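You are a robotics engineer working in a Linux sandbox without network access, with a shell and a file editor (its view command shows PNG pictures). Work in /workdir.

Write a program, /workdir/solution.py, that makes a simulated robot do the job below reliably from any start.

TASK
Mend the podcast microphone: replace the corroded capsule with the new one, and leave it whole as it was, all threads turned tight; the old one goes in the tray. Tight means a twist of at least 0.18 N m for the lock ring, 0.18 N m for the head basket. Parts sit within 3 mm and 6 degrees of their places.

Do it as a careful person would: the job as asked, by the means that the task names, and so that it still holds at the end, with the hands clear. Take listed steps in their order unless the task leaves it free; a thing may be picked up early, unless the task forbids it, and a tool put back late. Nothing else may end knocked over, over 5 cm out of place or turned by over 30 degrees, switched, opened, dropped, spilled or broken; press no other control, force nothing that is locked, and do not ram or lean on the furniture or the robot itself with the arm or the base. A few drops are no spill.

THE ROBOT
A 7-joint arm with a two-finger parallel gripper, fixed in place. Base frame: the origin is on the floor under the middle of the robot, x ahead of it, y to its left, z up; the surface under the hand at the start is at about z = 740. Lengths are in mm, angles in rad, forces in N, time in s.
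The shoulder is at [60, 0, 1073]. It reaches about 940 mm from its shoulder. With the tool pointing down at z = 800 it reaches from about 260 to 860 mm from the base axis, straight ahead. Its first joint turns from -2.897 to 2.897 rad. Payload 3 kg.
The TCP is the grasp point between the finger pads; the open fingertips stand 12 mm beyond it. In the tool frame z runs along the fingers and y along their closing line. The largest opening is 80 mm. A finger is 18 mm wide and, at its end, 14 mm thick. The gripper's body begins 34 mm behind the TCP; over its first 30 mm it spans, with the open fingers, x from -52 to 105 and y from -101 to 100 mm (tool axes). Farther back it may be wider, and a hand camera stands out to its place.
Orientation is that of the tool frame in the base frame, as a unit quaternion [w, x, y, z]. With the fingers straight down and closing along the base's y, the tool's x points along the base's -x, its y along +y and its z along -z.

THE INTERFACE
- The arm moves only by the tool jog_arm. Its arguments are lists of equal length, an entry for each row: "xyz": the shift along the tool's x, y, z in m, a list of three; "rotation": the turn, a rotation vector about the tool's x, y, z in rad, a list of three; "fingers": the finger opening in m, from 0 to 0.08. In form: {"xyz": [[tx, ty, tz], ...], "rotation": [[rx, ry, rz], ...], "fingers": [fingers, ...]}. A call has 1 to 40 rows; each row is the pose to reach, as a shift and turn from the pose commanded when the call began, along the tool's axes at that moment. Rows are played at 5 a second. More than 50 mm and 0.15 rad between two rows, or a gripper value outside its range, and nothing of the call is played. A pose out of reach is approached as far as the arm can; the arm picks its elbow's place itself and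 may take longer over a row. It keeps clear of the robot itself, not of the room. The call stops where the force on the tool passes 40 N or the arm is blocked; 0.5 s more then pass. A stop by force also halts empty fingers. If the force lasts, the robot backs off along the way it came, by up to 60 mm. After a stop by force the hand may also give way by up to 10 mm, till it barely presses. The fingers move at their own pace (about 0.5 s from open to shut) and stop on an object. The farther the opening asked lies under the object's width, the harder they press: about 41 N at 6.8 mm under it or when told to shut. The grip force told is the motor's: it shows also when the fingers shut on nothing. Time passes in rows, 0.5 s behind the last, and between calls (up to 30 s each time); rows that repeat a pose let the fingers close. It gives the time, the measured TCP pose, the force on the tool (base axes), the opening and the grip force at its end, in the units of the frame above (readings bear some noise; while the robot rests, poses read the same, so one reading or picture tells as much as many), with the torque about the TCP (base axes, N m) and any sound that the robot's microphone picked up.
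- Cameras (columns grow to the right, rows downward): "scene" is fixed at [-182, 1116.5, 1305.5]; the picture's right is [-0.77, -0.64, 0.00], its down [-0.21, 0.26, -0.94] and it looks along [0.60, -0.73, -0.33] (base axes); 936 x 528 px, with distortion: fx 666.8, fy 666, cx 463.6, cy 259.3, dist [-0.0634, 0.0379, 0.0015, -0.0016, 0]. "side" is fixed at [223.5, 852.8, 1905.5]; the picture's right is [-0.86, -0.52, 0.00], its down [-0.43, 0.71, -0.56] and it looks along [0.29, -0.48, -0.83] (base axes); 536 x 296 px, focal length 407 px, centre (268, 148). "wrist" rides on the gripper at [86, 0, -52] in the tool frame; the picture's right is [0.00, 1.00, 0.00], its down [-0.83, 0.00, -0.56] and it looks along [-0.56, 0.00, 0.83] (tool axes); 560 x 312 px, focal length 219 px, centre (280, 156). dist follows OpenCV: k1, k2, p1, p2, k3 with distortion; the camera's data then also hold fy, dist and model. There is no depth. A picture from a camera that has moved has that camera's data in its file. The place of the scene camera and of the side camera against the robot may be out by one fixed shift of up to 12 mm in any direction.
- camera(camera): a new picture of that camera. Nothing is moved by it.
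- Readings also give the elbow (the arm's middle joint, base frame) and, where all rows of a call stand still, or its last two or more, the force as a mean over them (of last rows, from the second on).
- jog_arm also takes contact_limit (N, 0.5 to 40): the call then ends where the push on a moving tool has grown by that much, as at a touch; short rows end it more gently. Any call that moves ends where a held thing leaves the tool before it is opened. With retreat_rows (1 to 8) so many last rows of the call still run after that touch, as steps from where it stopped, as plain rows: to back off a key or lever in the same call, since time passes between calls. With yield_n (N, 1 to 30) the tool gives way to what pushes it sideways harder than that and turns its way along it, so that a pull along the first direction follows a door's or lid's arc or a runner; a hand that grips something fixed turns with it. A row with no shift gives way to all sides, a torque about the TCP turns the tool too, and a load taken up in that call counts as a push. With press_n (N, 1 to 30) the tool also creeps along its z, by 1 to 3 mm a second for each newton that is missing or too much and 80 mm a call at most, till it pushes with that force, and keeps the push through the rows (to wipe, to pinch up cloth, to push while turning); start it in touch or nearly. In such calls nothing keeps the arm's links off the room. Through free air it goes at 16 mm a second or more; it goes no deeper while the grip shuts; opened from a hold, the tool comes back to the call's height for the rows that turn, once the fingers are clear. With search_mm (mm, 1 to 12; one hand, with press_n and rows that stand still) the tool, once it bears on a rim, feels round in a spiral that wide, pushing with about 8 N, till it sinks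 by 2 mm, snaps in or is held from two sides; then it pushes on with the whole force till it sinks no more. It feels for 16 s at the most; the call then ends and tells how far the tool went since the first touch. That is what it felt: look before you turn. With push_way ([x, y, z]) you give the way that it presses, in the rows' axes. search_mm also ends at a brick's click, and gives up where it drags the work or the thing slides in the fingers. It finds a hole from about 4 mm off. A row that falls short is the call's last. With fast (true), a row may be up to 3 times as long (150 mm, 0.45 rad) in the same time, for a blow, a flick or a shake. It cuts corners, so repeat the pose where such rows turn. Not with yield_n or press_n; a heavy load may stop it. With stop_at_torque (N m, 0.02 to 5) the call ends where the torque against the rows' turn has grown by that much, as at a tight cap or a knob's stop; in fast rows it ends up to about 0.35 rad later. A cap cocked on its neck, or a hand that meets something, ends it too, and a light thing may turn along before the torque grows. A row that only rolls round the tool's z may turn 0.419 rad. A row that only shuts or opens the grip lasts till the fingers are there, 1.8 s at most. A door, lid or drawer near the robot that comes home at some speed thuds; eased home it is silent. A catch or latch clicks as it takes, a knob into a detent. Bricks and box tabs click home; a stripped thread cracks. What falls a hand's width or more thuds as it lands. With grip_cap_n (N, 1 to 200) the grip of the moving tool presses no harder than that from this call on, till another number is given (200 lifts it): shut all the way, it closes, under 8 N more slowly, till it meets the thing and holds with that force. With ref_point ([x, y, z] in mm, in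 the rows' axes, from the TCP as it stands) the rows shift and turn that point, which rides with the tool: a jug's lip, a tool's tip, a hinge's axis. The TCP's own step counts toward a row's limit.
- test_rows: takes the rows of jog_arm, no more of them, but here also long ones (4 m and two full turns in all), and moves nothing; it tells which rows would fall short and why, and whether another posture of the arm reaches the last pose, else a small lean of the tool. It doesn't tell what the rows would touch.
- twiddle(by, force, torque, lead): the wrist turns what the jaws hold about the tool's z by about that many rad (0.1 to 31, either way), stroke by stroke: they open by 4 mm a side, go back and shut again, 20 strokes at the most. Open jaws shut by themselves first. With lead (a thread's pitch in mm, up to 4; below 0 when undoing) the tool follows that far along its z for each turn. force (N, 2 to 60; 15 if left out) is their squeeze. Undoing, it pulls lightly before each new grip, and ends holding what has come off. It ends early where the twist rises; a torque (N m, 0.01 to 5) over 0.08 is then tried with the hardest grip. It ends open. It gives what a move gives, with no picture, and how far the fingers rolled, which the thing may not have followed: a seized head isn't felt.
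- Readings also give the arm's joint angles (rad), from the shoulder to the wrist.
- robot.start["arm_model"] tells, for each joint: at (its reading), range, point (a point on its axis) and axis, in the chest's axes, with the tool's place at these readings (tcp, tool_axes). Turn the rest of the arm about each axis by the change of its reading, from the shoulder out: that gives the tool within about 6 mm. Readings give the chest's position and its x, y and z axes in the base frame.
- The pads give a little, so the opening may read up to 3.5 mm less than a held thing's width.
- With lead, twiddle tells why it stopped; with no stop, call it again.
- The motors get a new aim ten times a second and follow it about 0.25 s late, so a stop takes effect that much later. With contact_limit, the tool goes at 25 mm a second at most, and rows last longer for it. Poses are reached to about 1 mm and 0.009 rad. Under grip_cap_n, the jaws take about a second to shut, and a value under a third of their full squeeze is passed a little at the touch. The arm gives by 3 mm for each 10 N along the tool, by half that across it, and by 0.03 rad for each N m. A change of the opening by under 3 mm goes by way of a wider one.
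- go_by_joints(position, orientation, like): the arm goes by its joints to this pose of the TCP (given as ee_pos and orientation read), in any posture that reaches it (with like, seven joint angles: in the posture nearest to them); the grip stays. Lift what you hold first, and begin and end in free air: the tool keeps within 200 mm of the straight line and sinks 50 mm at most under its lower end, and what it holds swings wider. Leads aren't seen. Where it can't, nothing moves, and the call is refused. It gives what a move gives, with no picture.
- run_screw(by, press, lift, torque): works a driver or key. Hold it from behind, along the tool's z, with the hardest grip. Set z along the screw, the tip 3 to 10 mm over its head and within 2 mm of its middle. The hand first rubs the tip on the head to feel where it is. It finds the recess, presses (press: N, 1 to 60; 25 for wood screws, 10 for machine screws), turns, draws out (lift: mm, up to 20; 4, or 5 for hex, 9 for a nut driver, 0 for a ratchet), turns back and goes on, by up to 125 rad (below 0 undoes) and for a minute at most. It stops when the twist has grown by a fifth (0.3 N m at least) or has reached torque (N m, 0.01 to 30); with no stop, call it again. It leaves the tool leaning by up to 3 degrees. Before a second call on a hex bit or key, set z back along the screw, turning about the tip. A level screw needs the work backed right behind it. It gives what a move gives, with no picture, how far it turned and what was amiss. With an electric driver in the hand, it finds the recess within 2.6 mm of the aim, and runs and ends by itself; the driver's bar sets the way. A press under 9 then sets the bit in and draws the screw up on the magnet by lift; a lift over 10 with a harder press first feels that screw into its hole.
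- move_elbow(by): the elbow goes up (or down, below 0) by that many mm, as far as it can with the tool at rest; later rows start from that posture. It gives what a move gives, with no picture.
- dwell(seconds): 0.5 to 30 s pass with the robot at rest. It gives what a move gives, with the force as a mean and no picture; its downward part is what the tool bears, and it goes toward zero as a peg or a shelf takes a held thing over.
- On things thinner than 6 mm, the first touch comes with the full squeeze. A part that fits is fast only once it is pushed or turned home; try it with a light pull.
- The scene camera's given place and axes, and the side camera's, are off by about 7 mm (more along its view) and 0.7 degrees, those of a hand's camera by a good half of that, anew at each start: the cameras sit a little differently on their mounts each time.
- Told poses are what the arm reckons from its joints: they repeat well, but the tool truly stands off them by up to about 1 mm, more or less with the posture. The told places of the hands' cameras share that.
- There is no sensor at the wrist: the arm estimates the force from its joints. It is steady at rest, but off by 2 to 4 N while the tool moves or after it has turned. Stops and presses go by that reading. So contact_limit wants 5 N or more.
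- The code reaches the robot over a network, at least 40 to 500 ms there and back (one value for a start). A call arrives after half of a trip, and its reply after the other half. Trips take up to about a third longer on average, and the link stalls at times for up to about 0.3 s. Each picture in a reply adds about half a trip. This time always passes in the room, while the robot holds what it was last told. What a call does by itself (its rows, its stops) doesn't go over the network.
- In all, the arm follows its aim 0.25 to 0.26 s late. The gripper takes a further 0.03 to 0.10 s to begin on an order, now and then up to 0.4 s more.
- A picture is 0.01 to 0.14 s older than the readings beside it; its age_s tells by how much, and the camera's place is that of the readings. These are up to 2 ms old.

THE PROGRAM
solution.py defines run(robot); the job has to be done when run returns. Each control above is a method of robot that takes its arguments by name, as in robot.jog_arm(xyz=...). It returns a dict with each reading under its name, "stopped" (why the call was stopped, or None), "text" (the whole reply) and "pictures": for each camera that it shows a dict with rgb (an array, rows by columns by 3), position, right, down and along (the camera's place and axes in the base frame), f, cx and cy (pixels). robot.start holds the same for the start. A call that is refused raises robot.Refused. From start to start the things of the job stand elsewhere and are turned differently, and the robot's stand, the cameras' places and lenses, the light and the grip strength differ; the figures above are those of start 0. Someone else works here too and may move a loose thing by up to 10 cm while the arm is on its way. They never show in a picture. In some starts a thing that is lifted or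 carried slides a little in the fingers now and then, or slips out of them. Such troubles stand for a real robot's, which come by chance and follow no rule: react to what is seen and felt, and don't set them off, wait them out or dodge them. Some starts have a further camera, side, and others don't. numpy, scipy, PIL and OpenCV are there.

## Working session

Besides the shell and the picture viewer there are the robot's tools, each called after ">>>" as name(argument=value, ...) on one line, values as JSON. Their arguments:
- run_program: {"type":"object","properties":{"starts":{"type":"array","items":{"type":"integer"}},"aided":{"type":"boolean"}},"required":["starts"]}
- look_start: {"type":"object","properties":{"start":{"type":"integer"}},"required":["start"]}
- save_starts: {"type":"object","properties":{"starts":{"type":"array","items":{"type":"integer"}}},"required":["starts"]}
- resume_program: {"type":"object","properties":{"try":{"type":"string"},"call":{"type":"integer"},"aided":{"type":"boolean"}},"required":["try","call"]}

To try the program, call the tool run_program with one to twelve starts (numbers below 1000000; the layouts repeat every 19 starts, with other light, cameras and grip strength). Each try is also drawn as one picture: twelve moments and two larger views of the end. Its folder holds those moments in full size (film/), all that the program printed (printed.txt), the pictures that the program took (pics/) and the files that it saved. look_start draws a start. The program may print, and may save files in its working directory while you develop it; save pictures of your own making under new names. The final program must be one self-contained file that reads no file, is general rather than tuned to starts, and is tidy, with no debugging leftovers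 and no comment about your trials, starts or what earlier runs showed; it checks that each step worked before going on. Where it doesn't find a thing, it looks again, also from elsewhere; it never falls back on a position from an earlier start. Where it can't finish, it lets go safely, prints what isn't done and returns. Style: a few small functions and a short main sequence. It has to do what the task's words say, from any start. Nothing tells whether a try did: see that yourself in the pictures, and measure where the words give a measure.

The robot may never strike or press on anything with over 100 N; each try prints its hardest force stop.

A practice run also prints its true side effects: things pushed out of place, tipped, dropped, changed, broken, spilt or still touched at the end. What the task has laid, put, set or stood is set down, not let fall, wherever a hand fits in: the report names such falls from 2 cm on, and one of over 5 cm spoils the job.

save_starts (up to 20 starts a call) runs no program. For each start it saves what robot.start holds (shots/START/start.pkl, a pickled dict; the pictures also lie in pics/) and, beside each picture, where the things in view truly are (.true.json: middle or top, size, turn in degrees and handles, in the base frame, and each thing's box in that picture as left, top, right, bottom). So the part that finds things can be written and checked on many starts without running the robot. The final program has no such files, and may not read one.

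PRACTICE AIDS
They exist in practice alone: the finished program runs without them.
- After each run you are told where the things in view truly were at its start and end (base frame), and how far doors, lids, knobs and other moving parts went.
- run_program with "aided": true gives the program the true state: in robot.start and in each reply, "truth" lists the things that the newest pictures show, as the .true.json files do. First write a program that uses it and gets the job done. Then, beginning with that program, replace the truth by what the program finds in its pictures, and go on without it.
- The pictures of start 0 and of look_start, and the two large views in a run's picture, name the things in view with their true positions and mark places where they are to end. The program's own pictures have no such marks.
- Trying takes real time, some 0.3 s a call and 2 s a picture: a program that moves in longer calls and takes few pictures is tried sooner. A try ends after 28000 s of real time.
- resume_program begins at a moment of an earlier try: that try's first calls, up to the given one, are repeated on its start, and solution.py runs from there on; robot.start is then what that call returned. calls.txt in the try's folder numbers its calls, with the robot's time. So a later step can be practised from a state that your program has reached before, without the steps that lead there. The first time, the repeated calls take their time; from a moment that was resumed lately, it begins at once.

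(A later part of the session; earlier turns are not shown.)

>>> run_program(starts=[3,4,6,8,13,14,16,17], aided=true)

```text
start 3: the program ran to its end; ended at 453 s after 265 calls; force stops 0; side effects: dm old was dropped, not set down; picture: runs/016_start3/film.png
truly, at the start (base frame, mm): new capsule middle [682.0, 613.0, 772.0], turned 151.0 degrees; head basket middle [630.0, 360.0, 846.0], turned -90.0 degrees; tray top [630.0, 70.0, 758.0], turned -90.0 degrees; podcast microphone middle [630.0, 360.0, 793.0], turned -90.0 degrees; beige kit board middle [680.0, 360.0, 753.0], turned -90.0 degrees; red scrap tray middle [630.0, 70.0, 765.0], turned -90.0 degrees
truly, at the end (base frame, mm): new capsule middle [682.0, 613.0, 772.0], turned 151.0 degrees; foam insert middle [737.0, 262.0, 768.0], turned -102.0 degrees; lock ring middle [593.0, 500.0, 760.0], turned 151.0 degrees; head basket middle [634.0, 215.0, 786.0], turned 128.0 degrees; corroded capsule middle [665.0, 267.0, 767.0], turned -78.0 degrees; tray top [630.0, 70.0, 758.0], turned -90.0 degrees; podcast microphone middle [630.0, 360.0, 793.0], turned -90.0 degrees; beige kit board middle [680.0, 360.0, 753.0], turned -90.0 degrees; red scrap tray middle [630.0, 70.0, 765.0], turned -90.0 degrees; microphone leaflet middle [955.0, 461.0, 873.0], turned -93.0 degrees
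setback: it slipped out of the fingers; setback: the hand couldn't get where it was sent; setback: the hand couldn't get where it was sent; setback: the hand couldn't get where it was sent; setback: the hand couldn't get where it was sent; setback: the hand couldn't get where it was sent; not done: put the corroded capsule in the tray, fit the new capsule, fit the lock ring, fit the foam insert, fit the head basket

start 4: the program ran to its end; ended at 861 s after 469 calls; force stops 0; side effects: none; picture: runs/016_start4/film.png
truly, at the start (base frame, mm): new capsule middle [609.0, 540.0, 772.0], turned 153.0 degrees; head basket middle [530.0, 360.0, 846.0], turned -90.0 degrees; tray top [530.0, 70.0, 758.0], turned -90.0 degrees; podcast microphone middle [530.0, 360.0, 793.0], turned -90.0 degrees; beige kit board middle [580.0, 360.0, 753.0], turned -90.0 degrees; red scrap tray middle [530.0, 70.0, 765.0], turned -90.0 degrees
truly, at the end (base frame, mm): new capsule middle [528.0, 360.0, 841.0], turned 145.0 degrees; head basket middle [529.0, 360.0, 846.0], turned 136.0 degrees; corroded capsule middle [529.0, 71.0, 776.0], turned -108.0 degrees; tray top [530.0, 70.0, 758.0], turned -90.0 degrees; podcast microphone middle [529.0, 360.0, 793.0], turned -91.0 degrees; beige kit board middle [580.0, 360.0, 753.0], turned -90.0 degrees; red scrap tray middle [530.0, 70.0, 765.0], turned -90.0 degrees; microphone leaflet middle [873.0, 329.0, 873.0], turned -90.0 degrees
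the microphone is mended

start 6: the program ran to its end; ended at 694 s after 361 calls; force stops 0; side effects: none; picture: runs/016_start6/film.png
truly, at the start (base frame, mm): new capsule middle [668.0, 489.0, 772.0], turned 91.0 degrees; head basket middle [630.0, 360.0, 846.0], turned -90.0 degrees; tray top [630.0, 70.0, 758.0], turned -90.0 degrees; red scrap tray middle [630.0, 70.0, 765.0], turned -90.0 degrees
truly, at the end (base frame, mm): new capsule middle [628.0, 359.0, 841.0], turned 84.0 degrees; head basket middle [628.0, 359.0, 846.0], turned 146.0 degrees; corroded capsule middle [628.0, 71.0, 776.0], turned -106.0 degrees; tray top [630.0, 70.0, 758.0], turned -90.0 degrees; podcast microphone middle [628.0, 359.0, 793.0], turned -92.0 degrees; beige kit board middle [680.0, 360.0, 753.0], turned -90.0 degrees; red scrap tray middle [630.0, 70.0, 765.0], turned -90.0 degrees; microphone leaflet middle [967.0, 321.0, 873.0], turned -94.0 degrees
the microphone is mended

start 8: the program ran to its end; ended at 636 s after 373 calls; force stops 0; side effects: dm capsule is still touched; picture: runs/016_start8/film.png
truly, at the start (base frame, mm): new capsule middle [507.0, 718.0, 753.0], turned 5.0 degrees; head basket middle [530.0, 310.0, 846.0], turned -90.0 degrees; tray top [530.0, 20.0, 758.0], turned -90.0 degrees; red scrap tray middle [530.0, 20.0, 765.0], turned -90.0 degrees; podcast microphone middle [530.0, 310.0, 793.0], turned -90.0 degrees
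truly, at the end (base frame, mm): new capsule middle [443.0, 210.0, 1150.0], turned 104.0 degrees; foam insert middle [502.0, 167.0, 768.0], turned -102.0 degrees; lock ring middle [595.0, 180.0, 760.0], turned 125.0 degrees; head basket middle [535.0, 455.0, 786.0], turned 151.0 degrees; corroded capsule middle [528.0, 20.0, 776.0], turned -121.0 degrees; tray top [530.0, 20.0, 758.0], turned -90.0 degrees; podcast microphone middle [530.0, 310.0, 793.0], turned -90.0 degrees; beige kit board middle [580.0, 310.0, 753.0], turned -90.0 degrees
setback: the microphone wasn't where it had been; not done: fit the new capsule, fit the lock ring, fit the foam insert, fit the head basket

start 13: the program ran to its end; ended at 872 s after 432 calls; force stops 0; side effects: none; picture: runs/016_start13/film.png
truly, at the start (base frame, mm): new capsule middle [252.0, 699.0, 772.0], turned -9.0 degrees; head basket middle [545.0, 488.0, 846.0], turned -45.0 degrees; tray top [750.0, 283.0, 758.0], turned -45.0 degrees
truly, at the end (base frame, mm): new capsule middle [544.0, 489.0, 841.0], turned -39.0 degrees; head basket middle [544.0, 489.0, 846.0], turned 111.0 degrees; corroded capsule middle [752.0, 283.0, 776.0], turned -26.0 degrees; tray top [750.0, 283.0, 758.0], turned -45.0 degrees; podcast microphone middle [544.0, 489.0, 793.0], turned -13.0 degrees; beige kit board middle [580.0, 523.0, 753.0], turned -45.0 degrees; red scrap tray middle [750.0, 283.0, 765.0], turned -45.0 degrees; microphone leaflet middle [779.0, 734.0, 873.0], turned -42.0 degrees
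setback: it slipped out of the fingers; the microphone is mended

start 14: the program ran to its end; ended at 724 s after 397 calls; force stops 0; side effects: none; picture: runs/016_start14/film.png
truly, at the start (base frame, mm): new capsule middle [541.0, 563.0, 772.0], turned 12.0 degrees; head basket middle [530.0, 210.0, 846.0], turned -90.0 degrees; tray top [530.0, -80.0, 758.0], turned -90.0 degrees; podcast microphone middle [530.0, 210.0, 793.0], turned -90.0 degrees; beige kit board middle [580.0, 210.0, 753.0], turned -90.0 degrees; red scrap tray middle [530.0, -80.0, 765.0], turned -90.0 degrees
truly, at the end (base frame, mm): new capsule middle [530.0, 211.0, 841.0], turned -14.0 degrees; head basket middle [530.0, 211.0, 846.0], turned 139.0 degrees; corroded capsule middle [532.0, -79.0, 776.0], turned -112.0 degrees; tray top [530.0, -80.0, 758.0], turned -90.0 degrees; podcast microphone middle [530.0, 211.0, 793.0], turned -90.0 degrees; beige kit board middle [580.0, 210.0, 753.0], turned -90.0 degrees; red scrap tray middle [530.0, -80.0, 765.0], turned -90.0 degrees; microphone leaflet middle [869.0, 148.0, 873.0], turned -93.0 degrees
setback: it slipped out of the fingers; the microphone is mended

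start 16: the program ran to its end; ended at 582 s after 359 calls; force stops 0; side effects: none; picture: runs/016_start16/film.png
truly, at the start (base frame, mm): new capsule middle [340.0, 727.0, 753.0], turned 50.0 degrees; head basket middle [615.0, 417.0, 846.0], turned -45.0 degrees; tray top [820.0, 212.0, 758.0], turned -45.0 degrees; podcast microphone middle [615.0, 417.0, 793.0], turned -45.0 degrees; beige kit board middle [651.0, 452.0, 753.0], turned -45.0 degrees; red scrap tray middle [820.0, 212.0, 765.0], turned -45.0 degrees
truly, at the end (base frame, mm): new capsule middle [494.0, 464.0, 767.0], turned -52.0 degrees; foam insert middle [726.0, 318.0, 768.0], turned -57.0 degrees; lock ring middle [437.0, 542.0, 760.0], turned -168.0 degrees; head basket middle [543.0, 542.0, 786.0], turned -163.0 degrees; corroded capsule middle [822.0, 212.0, 776.0], turned -55.0 degrees; tray top [820.0, 212.0, 758.0], turned -45.0 degrees; podcast microphone middle [615.0, 417.0, 793.0], turned -45.0 degrees; beige kit board middle [651.0, 452.0, 753.0], turned -45.0 degrees; microphone leaflet middle [827.0, 680.0, 873.0], turned -46.0 degrees; grey kit board middle [584.0, 675.0, 578.0], turned -45.0 degrees; red scrap tray middle [820.0, 212.0, 765.0], turned -45.0 degrees; yellow t-shirt middle [252.0, 809.0, 775.0], its own corners (two of the hem, then the upper outer ends) [[306.0, 749.0, 742.0], [239.0, 789.0, 741.0], [310.0, 890.0, 741.0], [243.0, 714.0, 743.0]], the middle of its top edge [224.0, 911.0, 742.0], 17% lying open
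not done: fit the new capsule, fit the lock ring, fit the foam insert, fit the head basket

start 17: the program ran to its end; ended at 713 s after 379 calls; force stops 0; side effects: none; picture: runs/016_start17/film.png
truly, at the start (base frame, mm): new capsule middle [735.0, 577.0, 772.0], turned 38.0 degrees; head basket middle [680.0, 210.0, 846.0], turned -90.0 degrees; tray top [680.0, -80.0, 758.0], turned -90.0 degrees
truly, at the end (base frame, mm): new capsule middle [679.0, 210.0, 841.0], turned -87.0 degrees; head basket middle [679.0, 210.0, 846.0], turned 137.0 degrees; corroded capsule middle [679.0, -81.0, 776.0], turned -104.0 degrees; tray top [680.0, -80.0, 758.0], turned -90.0 degrees; podcast microphone middle [679.0, 210.0, 793.0], turned -90.0 degrees; beige kit board middle [730.0, 210.0, 753.0], turned -90.0 degrees; microphone leaflet middle [1001.0, 267.0, 873.0], turned -88.0 degrees; red scrap tray middle [680.0, -80.0, 765.0], turned -90.0 degrees
the microphone is mended
```

```bash
cd /workdir; grep -v -E "choose|track_mic|check_hold|-> H| confirm [a-z]+ [a-z]+$" runs/016_start13/log.txt | sed -E 's/\[[0-9. ]+\] true/true/; s/  +/ /g' | cut -c1-170
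```

```text
 0.0 calibrate .
 0.0 find_microphone .
 mic [544.16 488.16 754.23] 0.65 ([545.0, 488.0, 793.0], 0) [ 1.21 2.65 -9.04 0.11 0.24 0.34]
 28.8 search new capsule
 28.8 survey
 56.5 inspect new capsule [251.7 698.2 772.2]
 REC inspect p17 new capsule P([250.9 698.6 772.2] [0. 0. 1.]) sup 0.66 true ([252.0, 699.0, 772.0], 0)
 85.0 approach head basket -1.70
 mic [544.35 488.33 754.23] 0.65 ([545.0, 488.0, 793.0], 0) 
 REC confirm p18 head basket P([544.4 488.3 846.4] [0. 0. 1.]) sup 0.60 true ([545.0, 488.0, 846.0], 0)
 94.9 pick head basket H([544.4 488.3 860.4] tw-1.70 l0.00)
 94.9 take_hold head basket H([544.4 488.3 860.4] tw-1.70 l0.00)
 104.5 fingers 3 H([544. 488.1 861. ] tw-1.70 l-0.01) F [-0.5, -0.6, -0.6] Tz -0.08 w 49.3 31.4 
 104.5 unscrew head basket
 111.3 roll 17 H([544.3 488.4 862. ] tw3.30 l0.00) F [-0.6, -3.8, -2.9] Tz -0.3 w 49.3 30.7 
 113.3 move 13 H([544.4 488.3 862. ] tw3.29 l0.00) F [-0.8, 1.0, -1.6] Tz 0.01 w 49.3 30.1 row 6: the force on the tool changed by 
 118.2 roll 13 H([544. 488.3 862.7] tw-1.70 l-0.00) F [0.9, 2.5, 5.2] Tz 0.27 w 64.3 0.1 
 123.2 fingers 3 H([543.8 488.4 862. ] tw-1.70 l-0.00) F [0.6, 2.0, 4.8] Tz 0.16 w 49.4 29.1 
 127.7 roll 17 H([544.4 488.5 863. ] tw3.31 l0.00) F [-2.5, -1.0, -4.8] Tz -0.17 w 49.3 29.4 
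 129.8 move 13 H([544.4 488.5 863. ] tw3.31 l0.00) F [0.0, -0.9, 0.0] Tz 0.06 w 49.3 29.4 row 7: the force on the tool changed by 
 134.8 roll 13 H([544.1 488.9 863.5] tw-1.70 l0.01) F [3.2, 1.3, 5.9] Tz 0.38 w 64.3 0.0 
 139.8 fingers 3 H([544.5 487.7 863.3] tw-1.70 l0.01) F [-0.3, 0.5, 7.0] Tz 0.24 w 49.0 28.7 
 145.2 roll 17 H([544.1 487.9 864.1] tw3.31 l0.00) F [-1.7, -3.0, -4.7] Tz -0.33 w 48.8 29.1 
 147.4 move 13 H([544.1 487.9 864.1] tw3.30 l0.00) F [-0.3, -0.8, -1.7] Tz -0.05 w 48.8 29.3 row 8: the force on the tool changed by 
 152.2 roll 13 H([544.6 488.7 864.6] tw-1.71 l0.01) F [2.2, 2.2, 3.6] Tz 0.26 w 64.8 0.1 
 157.2 fingers 3 H([543.8 488.6 864.3] tw-1.70 l0.00) F [1.7, 2.6, 2.4] Tz 0.43 w 49.7 29.8 
 163.3 roll 17 H([544.6 489. 865.5] tw3.30 l-0.01) F [-1.8, -1.0, -3.3] Tz -0.46 w 49.6 29.2 
 169.3 move 8 H([544.5 488.7 902.7] tw3.30 l-0.01) F [1.0, 0.8, -1.1] Tz 0.01 w 0.0 26.4 row 8: the held thing left the tool; th 
setback: it slipped out of the fingers
 171.0 approach head basket -1.70
 171.0 search head basket
 171.0 survey
 197.9 inspect head basket [544.4 488.3 850.2]
 REC inspect p27 head basket P([544.1 488.7 849.4] [ 0.01 -0.01 1. ]) sup 0.64 true ([545.0, 488.0, 849.0], 0)
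 mic [544.82 488.15 754.23] 0.59 ([545.0, 488.0, 793.0], 0) 
 REC confirm p28 head basket P([544.8 488.1 849.7] [0. 0. 1.]) sup 0.57 true ([545.0, 488.0, 849.0], 0)
 232.4 pick head basket H([544.8 488.1 863.7] tw-1.50 l0.00)
 232.4 take_hold head basket H([544.8 488.1 863.7] tw-1.50 l0.00)
 240.9 fingers 3 H([544.6 488. 863.9] tw-1.50 l-0.00) F [-0.6, 0.2, 0.8] Tz 0.01 w 49.7 30.5 
 240.9 unscrew head basket
 243.3 roll 1 H([544.6 487.7 864.2] tw-1.71 l-0.00) F [-0.1, 0.0, 0.1] Tz 0.09 w 64.7 0.2 
 248.3 fingers 3 H([544.4 488.2 864.2] tw-1.70 l0.00) F [0.7, -0.5, 0.2] Tz -0.04 w 48.5 29.9 
 !!MOVED podcast microphone [545.0, 488.0, 793.0] [546.0, 487.0, 793.0] -45.0 -36.0
 249.6 roll 17 H([545. 487.7 864.4] tw-1.29 l0.01) F [0.0, 0.4, 0.2] Tz -0.11 w 49.0 31.9 row 3: the torque grew by the amount as 
 251.5 move 13 H([545. 487.7 864.4] tw-1.29 l0.01) F [-0.5, 0.3, -0.1] Tz 0.04 w 49.0 31.6 row 6: the force on the tool changed by 
 253.9 roll 2 H([544.6 487.9 864.6] tw-1.70 l0.00) F [-0.5, -0.6, 1.8] Tz 0.1 w 64.9 0.0 
 259.0 fingers 3 H([544.7 488.5 864.1] tw-1.70 l0.00) F [-0.3, 1.5, 1.3] Tz -0.06 w 48.3 30.1 
 !!MOVED podcast microphone [546.0, 487.0, 793.0] [543.0, 488.0, 793.0] -36.0 -21.0
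 260.9 roll 17 H([545.6 488.3 864. ] tw-0.67 l-0.00) F [3.8, 0.1, -2.9] Tz -0.06 w 49.5 34.1 row 5: the torque grew by the amount as 
 263.6 move 13 H([545.5 488.3 864. ] tw-0.66 l-0.00) F [1.8, 0.3, -0.1] Tz 0.01 w 49.5 34.4 row 10: the force on the tool changed b 
 266.3 roll 3 H([544.1 488.4 864.3] tw-1.71 l-0.00) F [2.4, 0.6, 3.3] Tz 0.09 w 64.5 0.1 
 269.1 fingers 3 H([544.6 487. 864.3] tw-1.69 l0.00) F [-2.3, -2.2, 2.3] Tz 0.06 w 49.6 29.0 
 !!MOVED podcast microphone [543.0, 488.0, 793.0] [544.0, 488.0, 793.0] -21.0 -13.0
 270.8 roll 17 H([545.6 487.7 864. ] tw-0.98 l0.00) F [-0.7, -0.2, 0.7] Tz -0.14 w 49.6 35.7 row 3: the torque grew by the amount as 
 in hand P([-0.1 0. 14.2] [-0. 0. -1.])
 276.3 set_down
 276.3 offer [429.4 575.8 786.2] 25 0
 in hand P([ 0.9 0.4 13.7] [-0. 0. -1.])
 283.5 lower [429.4 575.8 786.2] 6 0
 290.2 move 11 H([430.4 576.6 800.9] tw-0.09 l-0.00) F [0.1, 0.2, 0.2] Tz -0.14 w 49.6 35.8 row 9: the force on the tool changed by 
 -> 0.93 ([430.0, 575.0, 786.0], 0)
 290.2 let_go head basket
 293.6 approach head basket -1.70
 REC confirm p30 head basket P([430. 576.2 786.2] [0. 0. 1.]) sup 0.50 true ([430.0, 575.0, 786.0], 0)
 296.5 approach foam insert -0.00
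 mic [544.03 488.74 754.23] 0.61 ([544.0, 488.0, 793.0], 0) 
 REC confirm p31 foam insert P([544. 488.7 855. ] [0. 0. 1.]) sup 0.69 true ([545.0, 489.0, 853.0], 0)
 301.8 pick foam insert H([544. 488.7 869. ] tw-0.10 l0.00)
 301.8 take_hold foam insert H([544. 488.7 869. ] tw-0.10 l0.00)
 312.0 fingers 3 H([544. 488.9 869. ] tw-0.11 l0.01) F [0.1, 1.5, 0.8] Tz -0.05 w 35.3 11.6 
 in hand P([-0. -0. 14.] [ 0.01 0. -1. ])
 314.3 set_down
 314.3 offer [659.4 400.8 768.2] 25 0
 in hand P([-1. 0.3 14.6] [ 0.01 0. -1. ])
 321.0 lower [659.4 400.8 768.2] 6 0
 327.7 move 11 H([659. 399.8 783.6] tw-0.10 l0.01) F [-0.5, 0.7, 0.8] Tz 0.02 w 35.3 11.7 row 8: the force on the tool changed by 
 -> 0.78 ([659.0, 400.0, 768.0], 0)
 327.7 let_go foam insert
 331.1 approach foam insert -0.00
 REC confirm p33 foam insert P([659.8 401. 768.2] [0. 0. 1.]) sup 0.65 true ([659.0, 400.0, 768.0], 0)
 334.1 approach lock ring -1.70
 mic [544.6 488.51 754.23] 0.60 ([544.0, 488.0, 793.0], 0) 
 REC confirm p34 lock ring P([544.6 488.5 833.8] [0. 0. 1.]) sup 0.58 true ([544.0, 488.0, 833.0], 0)
 341.7 pick lock ring H([544.6 488.5 841.3] tw-1.70 l0.00)
 341.7 take_hold lock ring H([544.6 488.5 841.3] tw-1.70 l0.00)
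 349.7 fingers 3 H([544. 488.3 841.2] tw-1.70 l-0.00) F [-2.1, -3.9, 1.7] Tz -0.11 w 36.7 37.7 
 349.7 unscrew lock ring
 354.2 roll 17 H([544.4 488.1 842.1] tw3.30 l-0.00) F [-4.0, -7.8, -6.7] Tz -0.34 w 36.6 37.1 
 356.3 move 13 H([544.4 488.1 842.1] tw3.30 l0.00) F [-0.7, -0.2, -0.3] Tz -0.03 w 36.6 37.2 row 7: the force on the tool changed by 
 361.1 roll 13 H([544.6 489. 842.4] tw-1.70 l0.00) F [0.7, 3.8, 4.6] Tz 0.39 w 51.6 0.0 
 365.8 fingers 3 H([544.1 488.3 841.4] tw-1.70 l-0.00) F [-1.3, 1.5, 4.8] Tz 0.3 w 37.1 38.1 
 370.4 roll 17 H([544.4 488.4 842.1] tw3.30 l0.00) F [-2.5, -0.8, -3.2] Tz -0.3 w 37.1 38.1 
 372.3 move 13 H([544.4 488.4 842.1] tw3.30 l0.00) F [-0.4, -0.3, -0.3] Tz 0.01 w 37.1 37.7 row 6: the force on the tool changed by 
 377.1 roll 13 H([544.6 488.4 842.2] tw-1.70 l-0.00) F [2.9, 0.3, 3.2] Tz 0.49 w 52.1 0.0 
 379.6 fingers 3 H([544.3 488.2 842.4] tw-1.70 l-0.00) F [0.7, -2.8, 4.0] Tz 0.47 w 36.4 37.9 
 385.8 roll 17 H([544.2 488.1 843.3] tw3.30 l-0.00) F [-4.0, -4.7, -5.0] Tz -0.61 w 36.3 37.2 
 388.1 move 13 H([544.2 488.2 843.3] tw3.30 l-0.00) F [-2.0, -1.1, -0.9] Tz 0.14 w 36.3 37.2 row 7: the force on the tool changed by 
 393.0 roll 13 H([544.6 488.7 843.1] tw-1.71 l0.00) F [2.5, 2.4, 2.2] Tz 0.65 w 52.2 0.1 
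 398.1 fingers 3 H([544. 489. 843.] tw-1.70 l0.00) F [2.6, 3.3, 2.1] Tz 0.55 w 37.2 38.2 
 403.3 roll 17 H([544.6 489.3 844.7] tw3.30 l-0.00) F [-4.3, -3.6, -2.8] Tz -0.34 w 37.2 37.6 
 in hand P([-0.2 0. 7.4] [-0. -0. -1.])
 408.9 set_down
 408.9 offer [636.9 328.3 760.2] 25 0
 in hand P([-1.5 0.4 6.2] [-0. -0. -1.])
 420.3 lower [636.9 328.3 760.2] 6 0
 426.8 move 11 H([636.1 327.6 767.5] tw-0.09 l-0.00) F [0.8, -1.3, 0.5] Tz 0.05 w 37.2 38.2 row 8: the force on the tool changed by 
 -> 1.09 ([637.0, 328.0, 760.0], 0)
 426.8 let_go lock ring
 430.2 approach lock ring -1.70
 REC confirm p36 lock ring P([637.2 328.5 760.2] [0. 0. 1.]) sup 0.71 true ([637.0, 328.0, 760.0], 0)
 433.0 approach corroded capsule
 mic [544.51 488.99 754.23] 0.64 ([544.0, 488.0, 793.0], 0) 
 REC confirm p37 corroded capsule P([544.5 489. 841.6] [0. 0. 1.]) sup 0.67 true ([544.0, 488.0, 841.0], 0)
 439.7 pick corroded capsule H([544.5 489. 851.6] tw-0.10 l0.00)
 439.7 take_hold corroded capsule H([544.5 489. 851.6] tw-0.10 l0.00)
 447.0 fingers 3 H([544.7 488.8 851.9] tw-0.10 l-0.00) F [1.1, 0.4, -1.9] Tz 0.03 w 21.2 28.3 
 in hand P([ 0.1 0. 10.3] [-0. -0. -1.])
 449.3 set_down
 449.3 offer [747.7 286.7 776.2] 230 0
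 in hand P([ 0.2 -0.1 9.9] [-0. -0. -1.])
 455.9 offer [749.3 282.1 776.2] 60 0
 in hand P([0.8 0.3 9.5] [-0. -0. -1.])
 459.6 offer [750.3 283.3 776.2] 25 0
 in hand P([0.5 0.3 9.5] [-0. -0. -1.])
 461.6 lower [751.9 283.3 776.2] 6 0
 468.0 move 11 H([752.8 283.2 787. ] tw0.09 l-0.00) F [0.7, 2.4, 0.9] Tz 0.04 w 21.2 28.4 row 8: the force on the tool changed by 
 -> 1.31 ([752.0, 283.0, 776.0], 0)
 468.0 let_go corroded capsule
 471.4 approach corroded capsule
 REC confirm p41 corroded capsule P([753.1 283.6 776.2] [0. 0. 1.]) sup 0.51 true ([752.0, 283.0, 776.0], 0)
 474.5 approach new capsule 0.00
 REC confirm p42 new capsule P([252.2 700.1 772.2] [0. 0. 1.]) sup 0.67 true ([252.0, 699.0, 772.0], 0)
 483.6 pick new capsule H([252.2 700.1 782.2] tw-0.10 l0.00)
 483.6 take_hold new capsule H([252.2 700.1 782.2] tw-0.10 l0.00)
 491.8 fingers 3 H([252.2 700. 783.6] tw-0.09 l-0.00) F [0.8, -0.8, 4.0] Tz 0.09 w 21.0 29.8 
 in hand P([-0.1 0. 11.4] [ 0. 0. -1.])
 494.1 insert
 494.1 offer [544.5 489. 841.2] 24.00
 in hand P([ 0.3 0.4 10.2] [-0. -0. -1.])
 mic [544.85 489.41 754.23] 0.60 ([544.0, 488.0, 793.0], 0) 
 503.1 lower [544.9 489.4 841.2] 12.00
 510.6 move 16 H([545.7 488.9 852.6] tw-0.10 l-0.00) F [0.9, -0.3, 1.1] Tz 0.03 w 21.0 30.3 row 13: the force on the tool changed b 
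 -> 1.19 ([545.0, 488.0, 841.0], 0)
 510.6 let_go new capsule
 514.0 approach new capsule 0.00
 mic [544.38 488.74 754.23] 0.66 ([544.0, 488.0, 793.0], 0) 
 REC confirm p44 new capsule P([544.8 488.7 841.9] [ 0. -0. 1.]) sup 0.76 true ([545.0, 488.0, 841.0], 0)
 516.9 approach lock ring 3.30
 REC confirm p45 lock ring P([637.4 328.7 760.2] [0. 0. 1.]) sup 0.70 true ([637.0, 328.0, 760.0], 0)
 523.5 pick lock ring H([637.4 328.7 767.7] tw-0.10 l0.00)
 523.5 take_hold lock ring H([637.4 328.7 767.7] tw-0.10 l0.00)
 530.5 fingers 3 H([637.6 328.8 767.6] tw-0.10 l-0.01) F [0.8, -1.2, -0.5] Tz 0.07 w 37.2 38.0 
 in hand P([0.3 0. 7.4] [-0.01 -0. -1. ])
 532.8 insert
 532.8 offer [544.4 488.7 833.2] 46.68
 in hand P([0.8 0.2 6.7] [-0.01 -0. -1. ])
 mic [544.53 488.86 754.23] 0.62 ([544.0, 488.0, 793.0], 0) 
 540.1 lower [544.5 488.9 833.2] 34.68
 550.4 move 35 H([545.4 489. 844. ] tw-0.10 l-0.01) F [-1.2, -2.8, 1.0] Tz 0.16 w 37.2 37.8 row 27: the force on the tool changed b 
 -> 4.03 ([544.0, 488.0, 836.0], 0)
 550.4 let_go lock ring
 553.7 approach lock ring 3.30
 mic [544.24 488.64 754.23] 0.70 ([544.0, 488.0, 793.0], 0) 
 REC confirm p47 lock ring P([544.3 488.6 837.1] [0. 0. 1.]) sup 0.66 true ([544.0, 488.0, 836.0], 0)
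 564.9 take_hold lock ring H([544.3 488.6 844.6] tw3.30 l0.00)
 574.1 fingers 3 H([544.8 488.9 844. ] tw3.31 l-0.00) F [3.2, 0.7, -0.4] Tz 0.02 w 36.2 38.6 
 574.1 screw_down lock ring
 576.2 move 8 H([544.8 488.9 844. ] tw3.31 l-0.00) F [0.6, 0.2, 0.7] Tz -0.06 w 36.2 38.9 row 7: the force on the tool changed by 
 581.6 roll 17 H([543.8 488.5 843.3] tw-1.08 l0.00) F [1.7, -0.7, 3.0] Tz 0.37 w 36.2 38.0 row 16: the torque grew by the amount a 
 584.5 roll 11 H([543.8 488.6 843.3] tw-1.27 l0.00) F [0.6, 0.1, 0.4] Tz 0.03 w 36.2 38.1 
 589.2 roll 12 H([543.6 489.5 843.4] tw3.30 l-0.00) F [-1.6, 0.2, -3.1] Tz -0.32 w 52.2 0.0 
 592.9 fingers 3 H([544.4 488.2 843.2] tw3.30 l0.00) F [-0.5, -1.6, -3.9] Tz -0.29 w 36.9 38.3 
 594.9 move 8 H([544.3 488.2 843.1] tw3.30 l0.01) F [-0.9, -0.2, 0.8] Tz 0.08 w 36.9 37.7 row 6: the force on the tool changed by 
 599.7 roll 17 H([544.6 488.1 842.4] tw-1.70 l-0.00) F [0.8, 2.7, 4.1] Tz 0.34 w 36.9 37.7 
 604.5 roll 13 H([544.2 488.2 841.9] tw3.31 l0.01) F [-0.8, 1.0, 0.1] Tz 0.0 w 51.9 0.1 
 609.3 fingers 3 H([544.3 488.2 842.3] tw3.30 l0.01) F [0.5, 2.0, -0.1] Tz -0.07 w 37.0 37.6 
 611.4 move 8 H([544.3 488.2 842.3] tw3.30 l0.01) F [-0.3, -0.1, 0.7] Tz -0.05 w 37.0 37.3 row 6: the force on the tool changed by 
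 616.4 roll 17 H([544.4 488.3 841.3] tw-1.27 l-0.00) F [1.7, 1.0, 4.1] Tz 0.38 w 37.0 38.1 row 16: the torque grew by the amount a 
 619.3 roll 11 H([544.4 488.3 841.3] tw-1.47 l-0.00) F [-0.4, 0.0, -0.5] Tz 0.0 w 37.0 37.9 
 624.6 roll 12 H([544.6 488.2 840.7] tw3.30 l0.01) F [-0.9, -2.9, -4.1] Tz -0.24 w 52.0 0.1 
 628.3 fingers 3 H([544.2 488.5 841.1] tw3.29 l-0.00) F [-1.8, -1.9, -3.4] Tz -0.32 w 37.1 37.7 
 637.2 roll 39 H([544.3 488.5 840.7] tw1.00 l-0.00) F [1.7, -2.0, -0.9] Tz 0.02 w 37.1 38.6 
 645.6 roll 39 H([544.5 488.3 840.4] tw-0.95 l0.00) F [-1.3, 1.8, 1.8] Tz 0.2 w 37.1 38.1 row 34: the torque grew by the amount a 
 649.3 roll 11 H([544.1 488.5 840.4] tw-1.15 l0.00) F [1.2, 2.4, 2.0] Tz -0.01 w 36.4 38.3 
 651.7 roll 10 H([544.2 488.6 840.4] tw-1.42 l-0.00) F [0.1, -0.4, -0.2] Tz -0.14 w 36.3 38.2 row 7: the torque grew by the amount as 
 652.9 roll 11 H([544.2 488.6 840.4] tw-1.43 l-0.00) F [-0.1, 1.0, -0.4] Tz 0.05 w 36.2 38.3 row 3: the torque grew by the amount as 
 -> True 
 652.9 let_go lock ring
 656.3 approach lock ring 3.30
 mic [544.32 488.69 754.23] 0.70 ([544.0, 488.0, 793.0], 0) 
 REC confirm p48 lock ring P([544.3 488.7 833.8] [0. 0. 1.]) sup 0.59 true ([544.0, 488.0, 833.0], 0)
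 669.4 approach foam insert 0.00
 REC confirm p49 foam insert P([659.8 401.1 768.2] [0. 0. 1.]) sup 0.66 true ([659.0, 400.0, 768.0], 0)
 681.4 pick foam insert H([659.8 401.1 782.2] tw-0.10 l0.00)
 681.4 take_hold foam insert H([659.8 401.1 782.2] tw-0.10 l0.00)
 692.0 fingers 3 H([660.6 400.8 782.6] tw-0.10 l-0.00) F [-0.8, 0.7, -1.1] Tz -0.15 w 35.3 10.0 
 in hand P([ 0.6 0. 14.4] [ 0. 0. -1.])
 694.3 insert
 694.3 offer [544.3 488.7 853.2] 34.68
 in hand P([ 0.6 0.5 13.4] [-0. -0. -1.])
 mic [544.08 489.11 754.23] 0.62 ([544.0, 488.0, 793.0], 0) 
 700.7 lower [544.1 489.1 853.2] 22.68
 708.1 move 25 H([544.6 489.4 867.4] tw-0.10 l0.00) F [0.1, 1.0, 0.2] Tz -0.11 w 35.3 9.7 row 23: the force on the tool changed b 
 -> 0.74 ([544.0, 489.0, 853.0], 0)
 708.1 let_go foam insert
 711.5 approach foam insert 0.00
 mic [543.97 488.82 754.23] 0.66 ([544.0, 488.0, 793.0], 0) 
 REC confirm p51 foam insert P([544. 488.8 853.7] [0. 0. 1.]) sup 0.69 true ([544.0, 488.0, 853.0], 0)
 714.4 approach head basket 3.30
 REC confirm p52 head basket P([430. 576.6 786.2] [0. 0. 1.]) sup 0.52 true ([430.0, 576.0, 786.0], 0)
 719.9 pick head basket H([430. 576.6 800.2] tw-0.10 l0.00)
 719.9 take_hold head basket H([430. 576.6 800.2] tw-0.10 l0.00)
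 727.3 fingers 3 H([430.1 576.3 800. ] tw-0.10 l-0.00) F [0.5, -0.3, 0.5] Tz 0.1 w 49.7 30.6 
 in hand P([-0.1 0. 13.8] [-0. -0. -1.])
 729.6 insert
 729.6 offer [544. 488.8 846.2] 67.42
 in hand P([ 0.3 0.3 13.1] [-0. 0. -1.])
 mic [543.96 488.83 754.23] 0.60 ([544.0, 488.0, 793.0], 0) 
 736.2 lower [544. 488.8 846.2] 55.42
 750.7 move 26 H([544.7 488.8 863.2] tw-0.10 l-0.00) F [1.3, 0.2, -3.2] Tz 0.06 w 49.7 30.6 row 19: the force on the tool changed b 
 -> 3.86 ([544.0, 488.0, 849.0], 0)
 750.7 let_go head basket
 754.1 approach head basket 3.30
 mic [544.46 488.75 754.23] 0.64 ([544.0, 488.0, 793.0], 0) 
 REC confirm p54 head basket P([544.5 488.7 850.2] [0. 0. 1.]) sup 0.56 true ([544.0, 488.0, 849.0], 0)
 765.0 take_hold head basket H([544.5 488.7 864.2] tw3.30 l0.00)
 775.1 fingers 3 H([544.6 489.3 864.7] tw3.30 l-0.00) F [-0.1, 0.2, -1.8] Tz -0.08 w 48.3 30.2 
 775.1 screw_down head basket
 776.7 move 8 H([544.7 489.3 864.7] tw3.30 l-0.00) F [0.5, -0.7, 1.3] Tz -0.02 w 48.3 29.7 row 5: the force on the tool changed by 
 781.2 roll 17 H([543.6 488.3 864.1] tw-0.74 l-0.00) F [2.3, 0.7, 3.0] Tz 0.41 w 48.3 29.9 row 15: the torque grew by the amount a 
 784.1 roll 11 H([543.6 488.5 864.1] tw-0.94 l-0.00) F [-0.2, 0.9, 0.2] Tz -0.03 w 48.3 29.7 
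 785.8 move 8 H([543.6 488.5 864. ] tw-0.94 l-0.00) F [0.7, -0.8, 0.3] Tz 0.01 w 48.3 29.6 row 5: the force on the tool changed by 
 787.1 roll 3 H([543.7 489.1 864.1] tw-1.71 l0.00) F [4.5, 3.6, 0.9] Tz 0.11 w 48.3 29.7 
 792.1 roll 13 H([543.2 489.1 864.3] tw3.32 l-0.00) F [-2.4, -1.0, -4.0] Tz -0.28 w 64.3 0.0 
 797.1 fingers 3 H([544.5 489.2 865. ] tw3.30 l-0.00) F [1.1, -1.8, -4.3] Tz -0.15 w 49.7 29.6 
 798.9 move 8 H([544.5 489.2 865. ] tw3.30 l-0.00) F [0.3, -0.1, 0.5] Tz -0.05 w 49.7 29.1 row 5: the force on the tool changed by 
 804.9 roll 17 H([543.8 489.1 864.1] tw-1.57 l0.00) F [1.9, 1.6, 5.1] Tz 0.39 w 49.7 30.3 row 17: the torque grew by the amount a 
 807.8 roll 11 H([543.9 489.2 864. ] tw-1.76 l0.00) F [-1.0, 0.7, -0.5] Tz 0.27 w 49.7 29.7 
 812.6 roll 13 H([543.4 489.9 864.1] tw3.31 l0.00) F [-2.2, -3.7, -4.6] Tz -0.45 w 64.7 0.0 
 815.4 fingers 3 H([544.5 489. 863.7] tw3.29 l0.00) F [-4.1, -3.0, -4.6] Tz -0.37 w 49.0 29.6 
 816.8 move 8 H([544.5 489. 863.7] tw3.29 l-0.00) F [0.7, 0.8, -0.1] Tz -0.1 w 48.8 29.5 row 3: the force on the tool changed by 
 821.9 roll 17 H([544.3 488.7 863.1] tw-0.64 l-0.00) F [-2.0, 2.3, 3.6] Tz 0.22 w 48.7 28.6 row 14: the torque grew by the amount a 
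 824.8 roll 11 H([544.3 488.7 863.1] tw-0.83 l-0.00) F [0.8, 1.2, 0.3] Tz 0.06 w 48.7 28.6 
 829.4 roll 15 H([544.4 488.7 862.9] tw-1.71 l0.00) F [0.5, -0.6, 1.0] Tz 0.05 w 48.7 28.8 
 834.0 roll 13 H([544.4 489. 863.3] tw3.30 l0.00) F [-1.0, -2.5, -3.0] Tz -0.26 w 64.7 0.0 
 839.0 fingers 3 H([544.5 488.7 863.9] tw3.30 l-0.00) F [-1.1, -2.9, -3.4] Tz -0.22 w 49.4 30.1 
 847.5 roll 39 H([544.6 488.6 863.6] tw1.00 l0.01) F [-1.2, -0.3, 1.4] Tz 0.03 w 49.4 29.8 
 854.2 roll 39 H([544.5 488.6 863.4] tw-0.27 l0.00) F [2.3, 1.9, 0.9] Tz -0.12 w 49.4 30.5 row 23: the torque grew by the amount a 
 855.8 roll 11 H([544.5 488.6 863.4] tw-0.32 l0.00) F [-0.6, -0.3, 0.6] Tz -0.03 w 49.4 30.0 row 4: the torque grew by the amount as 
 -> True 
 855.8 let_go head basket
 859.2 approach head basket 3.30
 mic [544.07 488.61 754.23] 0.61 ([544.0, 489.0, 793.0], 0) 
 REC confirm p55 head basket P([544.1 488.6 846.8] [0. 0. 1.]) sup 0.56 true ([544.0, 489.0, 846.0], 0)
the microphone is mended
```

```bash
cd /workdir; ls; ls runs | tail -30; wc -l src/*.py; cat build.sh; cat src/a_vision.py
```

```text
build.sh
dev
pics
runs
shots
solution.py
src
start0
summ.py
008_start0
009_start1
009_start10
009_start11
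009_start12
009_start4
009_start6
009_start7
009_start9
010_start1
011_start11
012_start11
013_start0
014_start14
015_start13
015_start14
015_start16
015_start17
015_start21
015_start24
015_start3
015_start8
016_start13
016_start14
016_start16
016_start17
016_start3
016_start4
016_start6
016_start8
  157 src/a_vision.py
  123 src/b_arm.py
   66 src/c_chart.py
  488 src/d_job.py
  834 src/whole.py
 1668 total
cd /workdir; cat src/a_vision.py src/b_arm.py src/c_chart.py src/d_job.py > src/whole.py; cat src/whole.py "$@" > solution.py; python3 -c "import solution" && wc -l solution.py
"""Replace the corroded capsule of a podcast microphone.

Every part is a solid of revolution, found by matching its outline in wrist pictures.
Lengths are in mm and angles in rad, in the base frame unless said otherwise.
"""
from collections import namedtuple
from itertools import product

import cv2
import numpy as np
from scipy.spatial.transform import Rotation

UP = np.array([0.0, 0.0, 1.0])

# Profiles: (radius, height) from the bottom up, about a part's middle or the body's foot.
BODY = [(64, 0), (64, 11), (20, 21), (25.5, 30), (25.5, 59.7), (20.6, 60), (20.6, 66),
        (14.4, 67), (14.4, 79), (8.5, 79)]
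CAPSULE = [(6.3, -18), (6.3, -8), (14, -8), (14, -6), (11, -6), (11, 16.6), (9.6, 18)]
RING = [(15.3, -6), (19, -6), (19, 6), (11.4, 6)]
FOAM = [(11.7, -14), (18, -14), (18, 12.4), (16.4, 14)]
BASKET = [(21.5, -32), (26, -32), (26, -18), (25, -18), (25.3, 24), (24, 28.3), (17, 32)]

Pose = namedtuple("Pose", "centre axis")


# ---------------------------------------------------------------- seeing

def unit(v):
    return v / np.maximum(np.linalg.norm(v, axis=-1, keepdims=True), 1e-9)


def sample(image, pixels):
    """Image values at a two-dimensional array of pixel places; zero outside the image."""
    return cv2.remap(image, pixels.astype(np.float32), None, cv2.INTER_LINEAR)


def outline(profiles, pose, eye):
    """Points and tangents of the rims and flanks that can be seen from eye."""
    to_eye = eye - pose.centre
    side = unit(np.cross(pose.axis, to_eye))
    frame = np.array([np.cross(side, pose.axis), side, pose.axis])
    eye = frame @ to_eye
    rows = []
    for profile in profiles:
        for r, z in profile:
            a = np.linspace(0, 2 * np.pi, int(12 + 1.6 * r), endpoint=False)
            rows.append(np.c_[r * np.cos(a), r * np.sin(a), z + 0 * a, -np.sin(a), np.cos(a), 0 * a])
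        for (r0, z0), (r1, z1) in zip(profile, profile[1:]):
            slope = (r1 - r0) / max(z1 - z0, 1e-6)
            cos = (r0 + slope * (eye[2] - z0)) / eye[0]
            if z1 - z0 > 3 and abs(cos) < 1:
                rise = np.arange(1.0, z1 - z0, 2.0)[:, None]
                for sin in np.sqrt(1 - cos ** 2) * np.array([-1, 1]):
                    way = np.array([slope * cos, slope * sin, 1])
                    rows.append(np.c_[[r0 * cos, r0 * sin, z0] + rise * way, way + 0 * rise])
    points, tangents = np.hsplit(np.vstack(rows), 2)
    rays = points[:, None] + unit(eye - points)[:, None] * np.geomspace(0.5, 130, 36)[:, None]
    radii = np.hypot(rays[..., 0], rays[..., 1])
    inside = [radii < np.interp(rays[..., 2], p[:, 1], p[:, 0], 0, 0) - 0.05 for p in profiles]
    seen = ~np.any(inside, axis=(0, 2))
    return pose.centre + points[seen] @ frame, tangents[seen] @ frame


class View:
    """A wrist picture. mount, shared by all views, is the camera's error: a shift and a turn."""

    def __init__(self, picture, mount):
        self.picture, self.mount = picture, mount
        self.told = np.array([picture[k] for k in ("right", "down", "along")])
        rgb = cv2.GaussianBlur(picture["rgb"].astype(np.float32), (0, 0), 0.7)
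        self.rgb = rgb * np.float32(170 / max(np.percentile(rgb, 90), 10))
        log = np.log(rgb + 4)
        self.tint = np.dstack([log[..., 0] - log[..., 1], log[..., 1] - log[..., 2], log[..., 1]])
        gy, gx = np.gradient(np.sqrt(self.rgb + 10), axis=(0, 1))
        grain = np.dstack([t.sum(2) for t in (gx * gx - gy * gy, 2 * gx * gy, gx * gx + gy * gy)])
        grain = cv2.GaussianBlur(grain, (0, 0), 0.7)
        self.grain = grain / (grain[..., 2:] + 0.1)

    @property
    def eye(self):
        return self.picture["position"] + self.mount[:3] @ self.told

    def project(self, points):
        q = (points - self.eye) @ self.told.T @ Rotation.from_rotvec(self.mount[3:]).as_matrix()
        return q[..., :2] / np.maximum(q[..., 2:], 1) * self.picture["f"] + [self.picture["cx"], self.picture["cy"]]

    def shows(self, pixels):
        """Which pixels lie in the picture and clear of the open fingers."""
        across, down = np.moveaxis(pixels / self.rgb.shape[1::-1] - 0.5, -1, 0)
        fingers = (down > 0.2) & (abs(across) > 0.13) & (abs(across) < 0.12 + 0.55 * down)
        return (abs(across) < 0.49) & (abs(down) < 0.485) & ~fingers

    def contour(self, profiles, pose):
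        points, tangents = outline(profiles, pose, self.eye)
        pixels = self.project(points)
        return points, pixels, unit(self.project(points + 0.5 * tangents) - pixels)[:, ::-1] * [1, -1]

    def likeness(self, profiles, axis, centres):
        """How well the picture's edges run along the outline, for each of some nearby centres."""
        middle = centres.mean(0)
        points, _, normals = (values[::2] for values in self.contour(profiles, Pose(middle, axis)))
        nx, ny = normals.T
        grain = sample(self.grain, self.project(points - middle + centres[:, None]))
        return (grain[..., 0] @ (nx * nx - ny * ny) + grain[..., 1] @ (2 * nx * ny)) / len(points)

    def misfit(self, profiles, pose, reach):
        """Pixels from the outline to the nearest edges, their weights, and their
        derivatives by a shift and turn of the pose and of the mount."""
        points, pixels, normals = self.contour(profiles, pose)
        steps = np.arange(-reach - 0.75, reach + 0.8, 0.25)
        lines = pixels[:, None] + steps[:, None] * normals[:, None]
        colours = sum(sample(self.rgb, lines + k * normals[:, None, ::-1] * [1, -1]) for k in (-1, 0, 1)) / 3
        slopes, steps = np.linalg.norm(colours[:, 6:] - colours[:, :-6], axis=2), steps[4:-4]
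        peaks = slopes[:, 1:-1] * (slopes[:, 1:-1] >= np.maximum(slopes[:, 2:], slopes[:, :-2]))
        best = (peaks * np.exp(-0.5 * (steps / reach) ** 2)).argmax(1)
        strength = peaks[np.arange(len(best)), best] ** 2
        by_shift = ((self.project(points[:, None] + 0.1 * np.eye(3)) - pixels[:, None]) * normals[:, None]).sum(2) / 0.1
        derivatives = np.c_[by_shift, np.cross(points - pose.centre, by_shift),
                            -by_shift @ self.told.T, np.cross(by_shift, points - self.eye) @ self.told.T]
        return steps[best], self.shows(pixels) * strength / (strength + 100), derivatives


def refine(views, profiles, pose, slack, axes=np.eye(3), reaches=(4, 3, 2, 2, 1.5)):
    """Pull a pose onto the edges; returns it with the share of its outline that the edges bear out.

    slack tells how far it may shift along and turn about axes; six further values free the mount.
    """
    scale = np.diag(np.r_[slack, np.zeros(12 - len(slack))])
    scale[:6] = np.kron(np.eye(2), axes) @ scale[:6]
    total = np.zeros(12)
    for reach in reaches:
        gaps, weights, derivatives = map(np.concatenate, zip(*(v.misfit(profiles, pose, reach) for v in views)))
        derivatives, step = derivatives @ scale, np.zeros(12)
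        for width in reach * np.array([1, 0.5, 0.3, 0.3]):
            trust = weights / (1 + ((gaps - derivatives @ step) / width) ** 2)
            weighted = derivatives.T * trust / 4
            step = np.linalg.solve(weighted @ derivatives + np.eye(12), weighted @ gaps - total)
        total += step
        change = scale @ step
        pose = Pose(pose.centre + change[:3], unit(pose.axis + np.cross(change[3:6], pose.axis)))
        views[0].mount += change[6:]
    return pose, np.mean(weights * np.exp(-0.5 * ((gaps - derivatives @ step) / 0.7) ** 2))


def matches(views, profiles, guesses):
    """Poses that suit the views, the best first. guesses are pairs of an axis and many centres."""
    found = []
    for axis, centres in guesses:
        patches = np.round((centres - centres.mean(0)) / 70) @ [1, 1e2, 1e4]
        for patch in np.unique(patches):
            near = centres[patches == patch]
            seeing = [v for v in views if v.shows(v.project(near.mean(0))) or len(views) == 1]
            seeing = sorted(seeing, key=lambda v: np.linalg.norm(v.eye - near[0]))[:3]
            if seeing:
                scores = sum(v.likeness(profiles, axis, near) for v in seeing) / (len(seeing) + 0.3)
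                found.append((scores.max(), Pose(near[scores.argmax()], axis)))
    return sorted(found, key=lambda item: -item[0])
```

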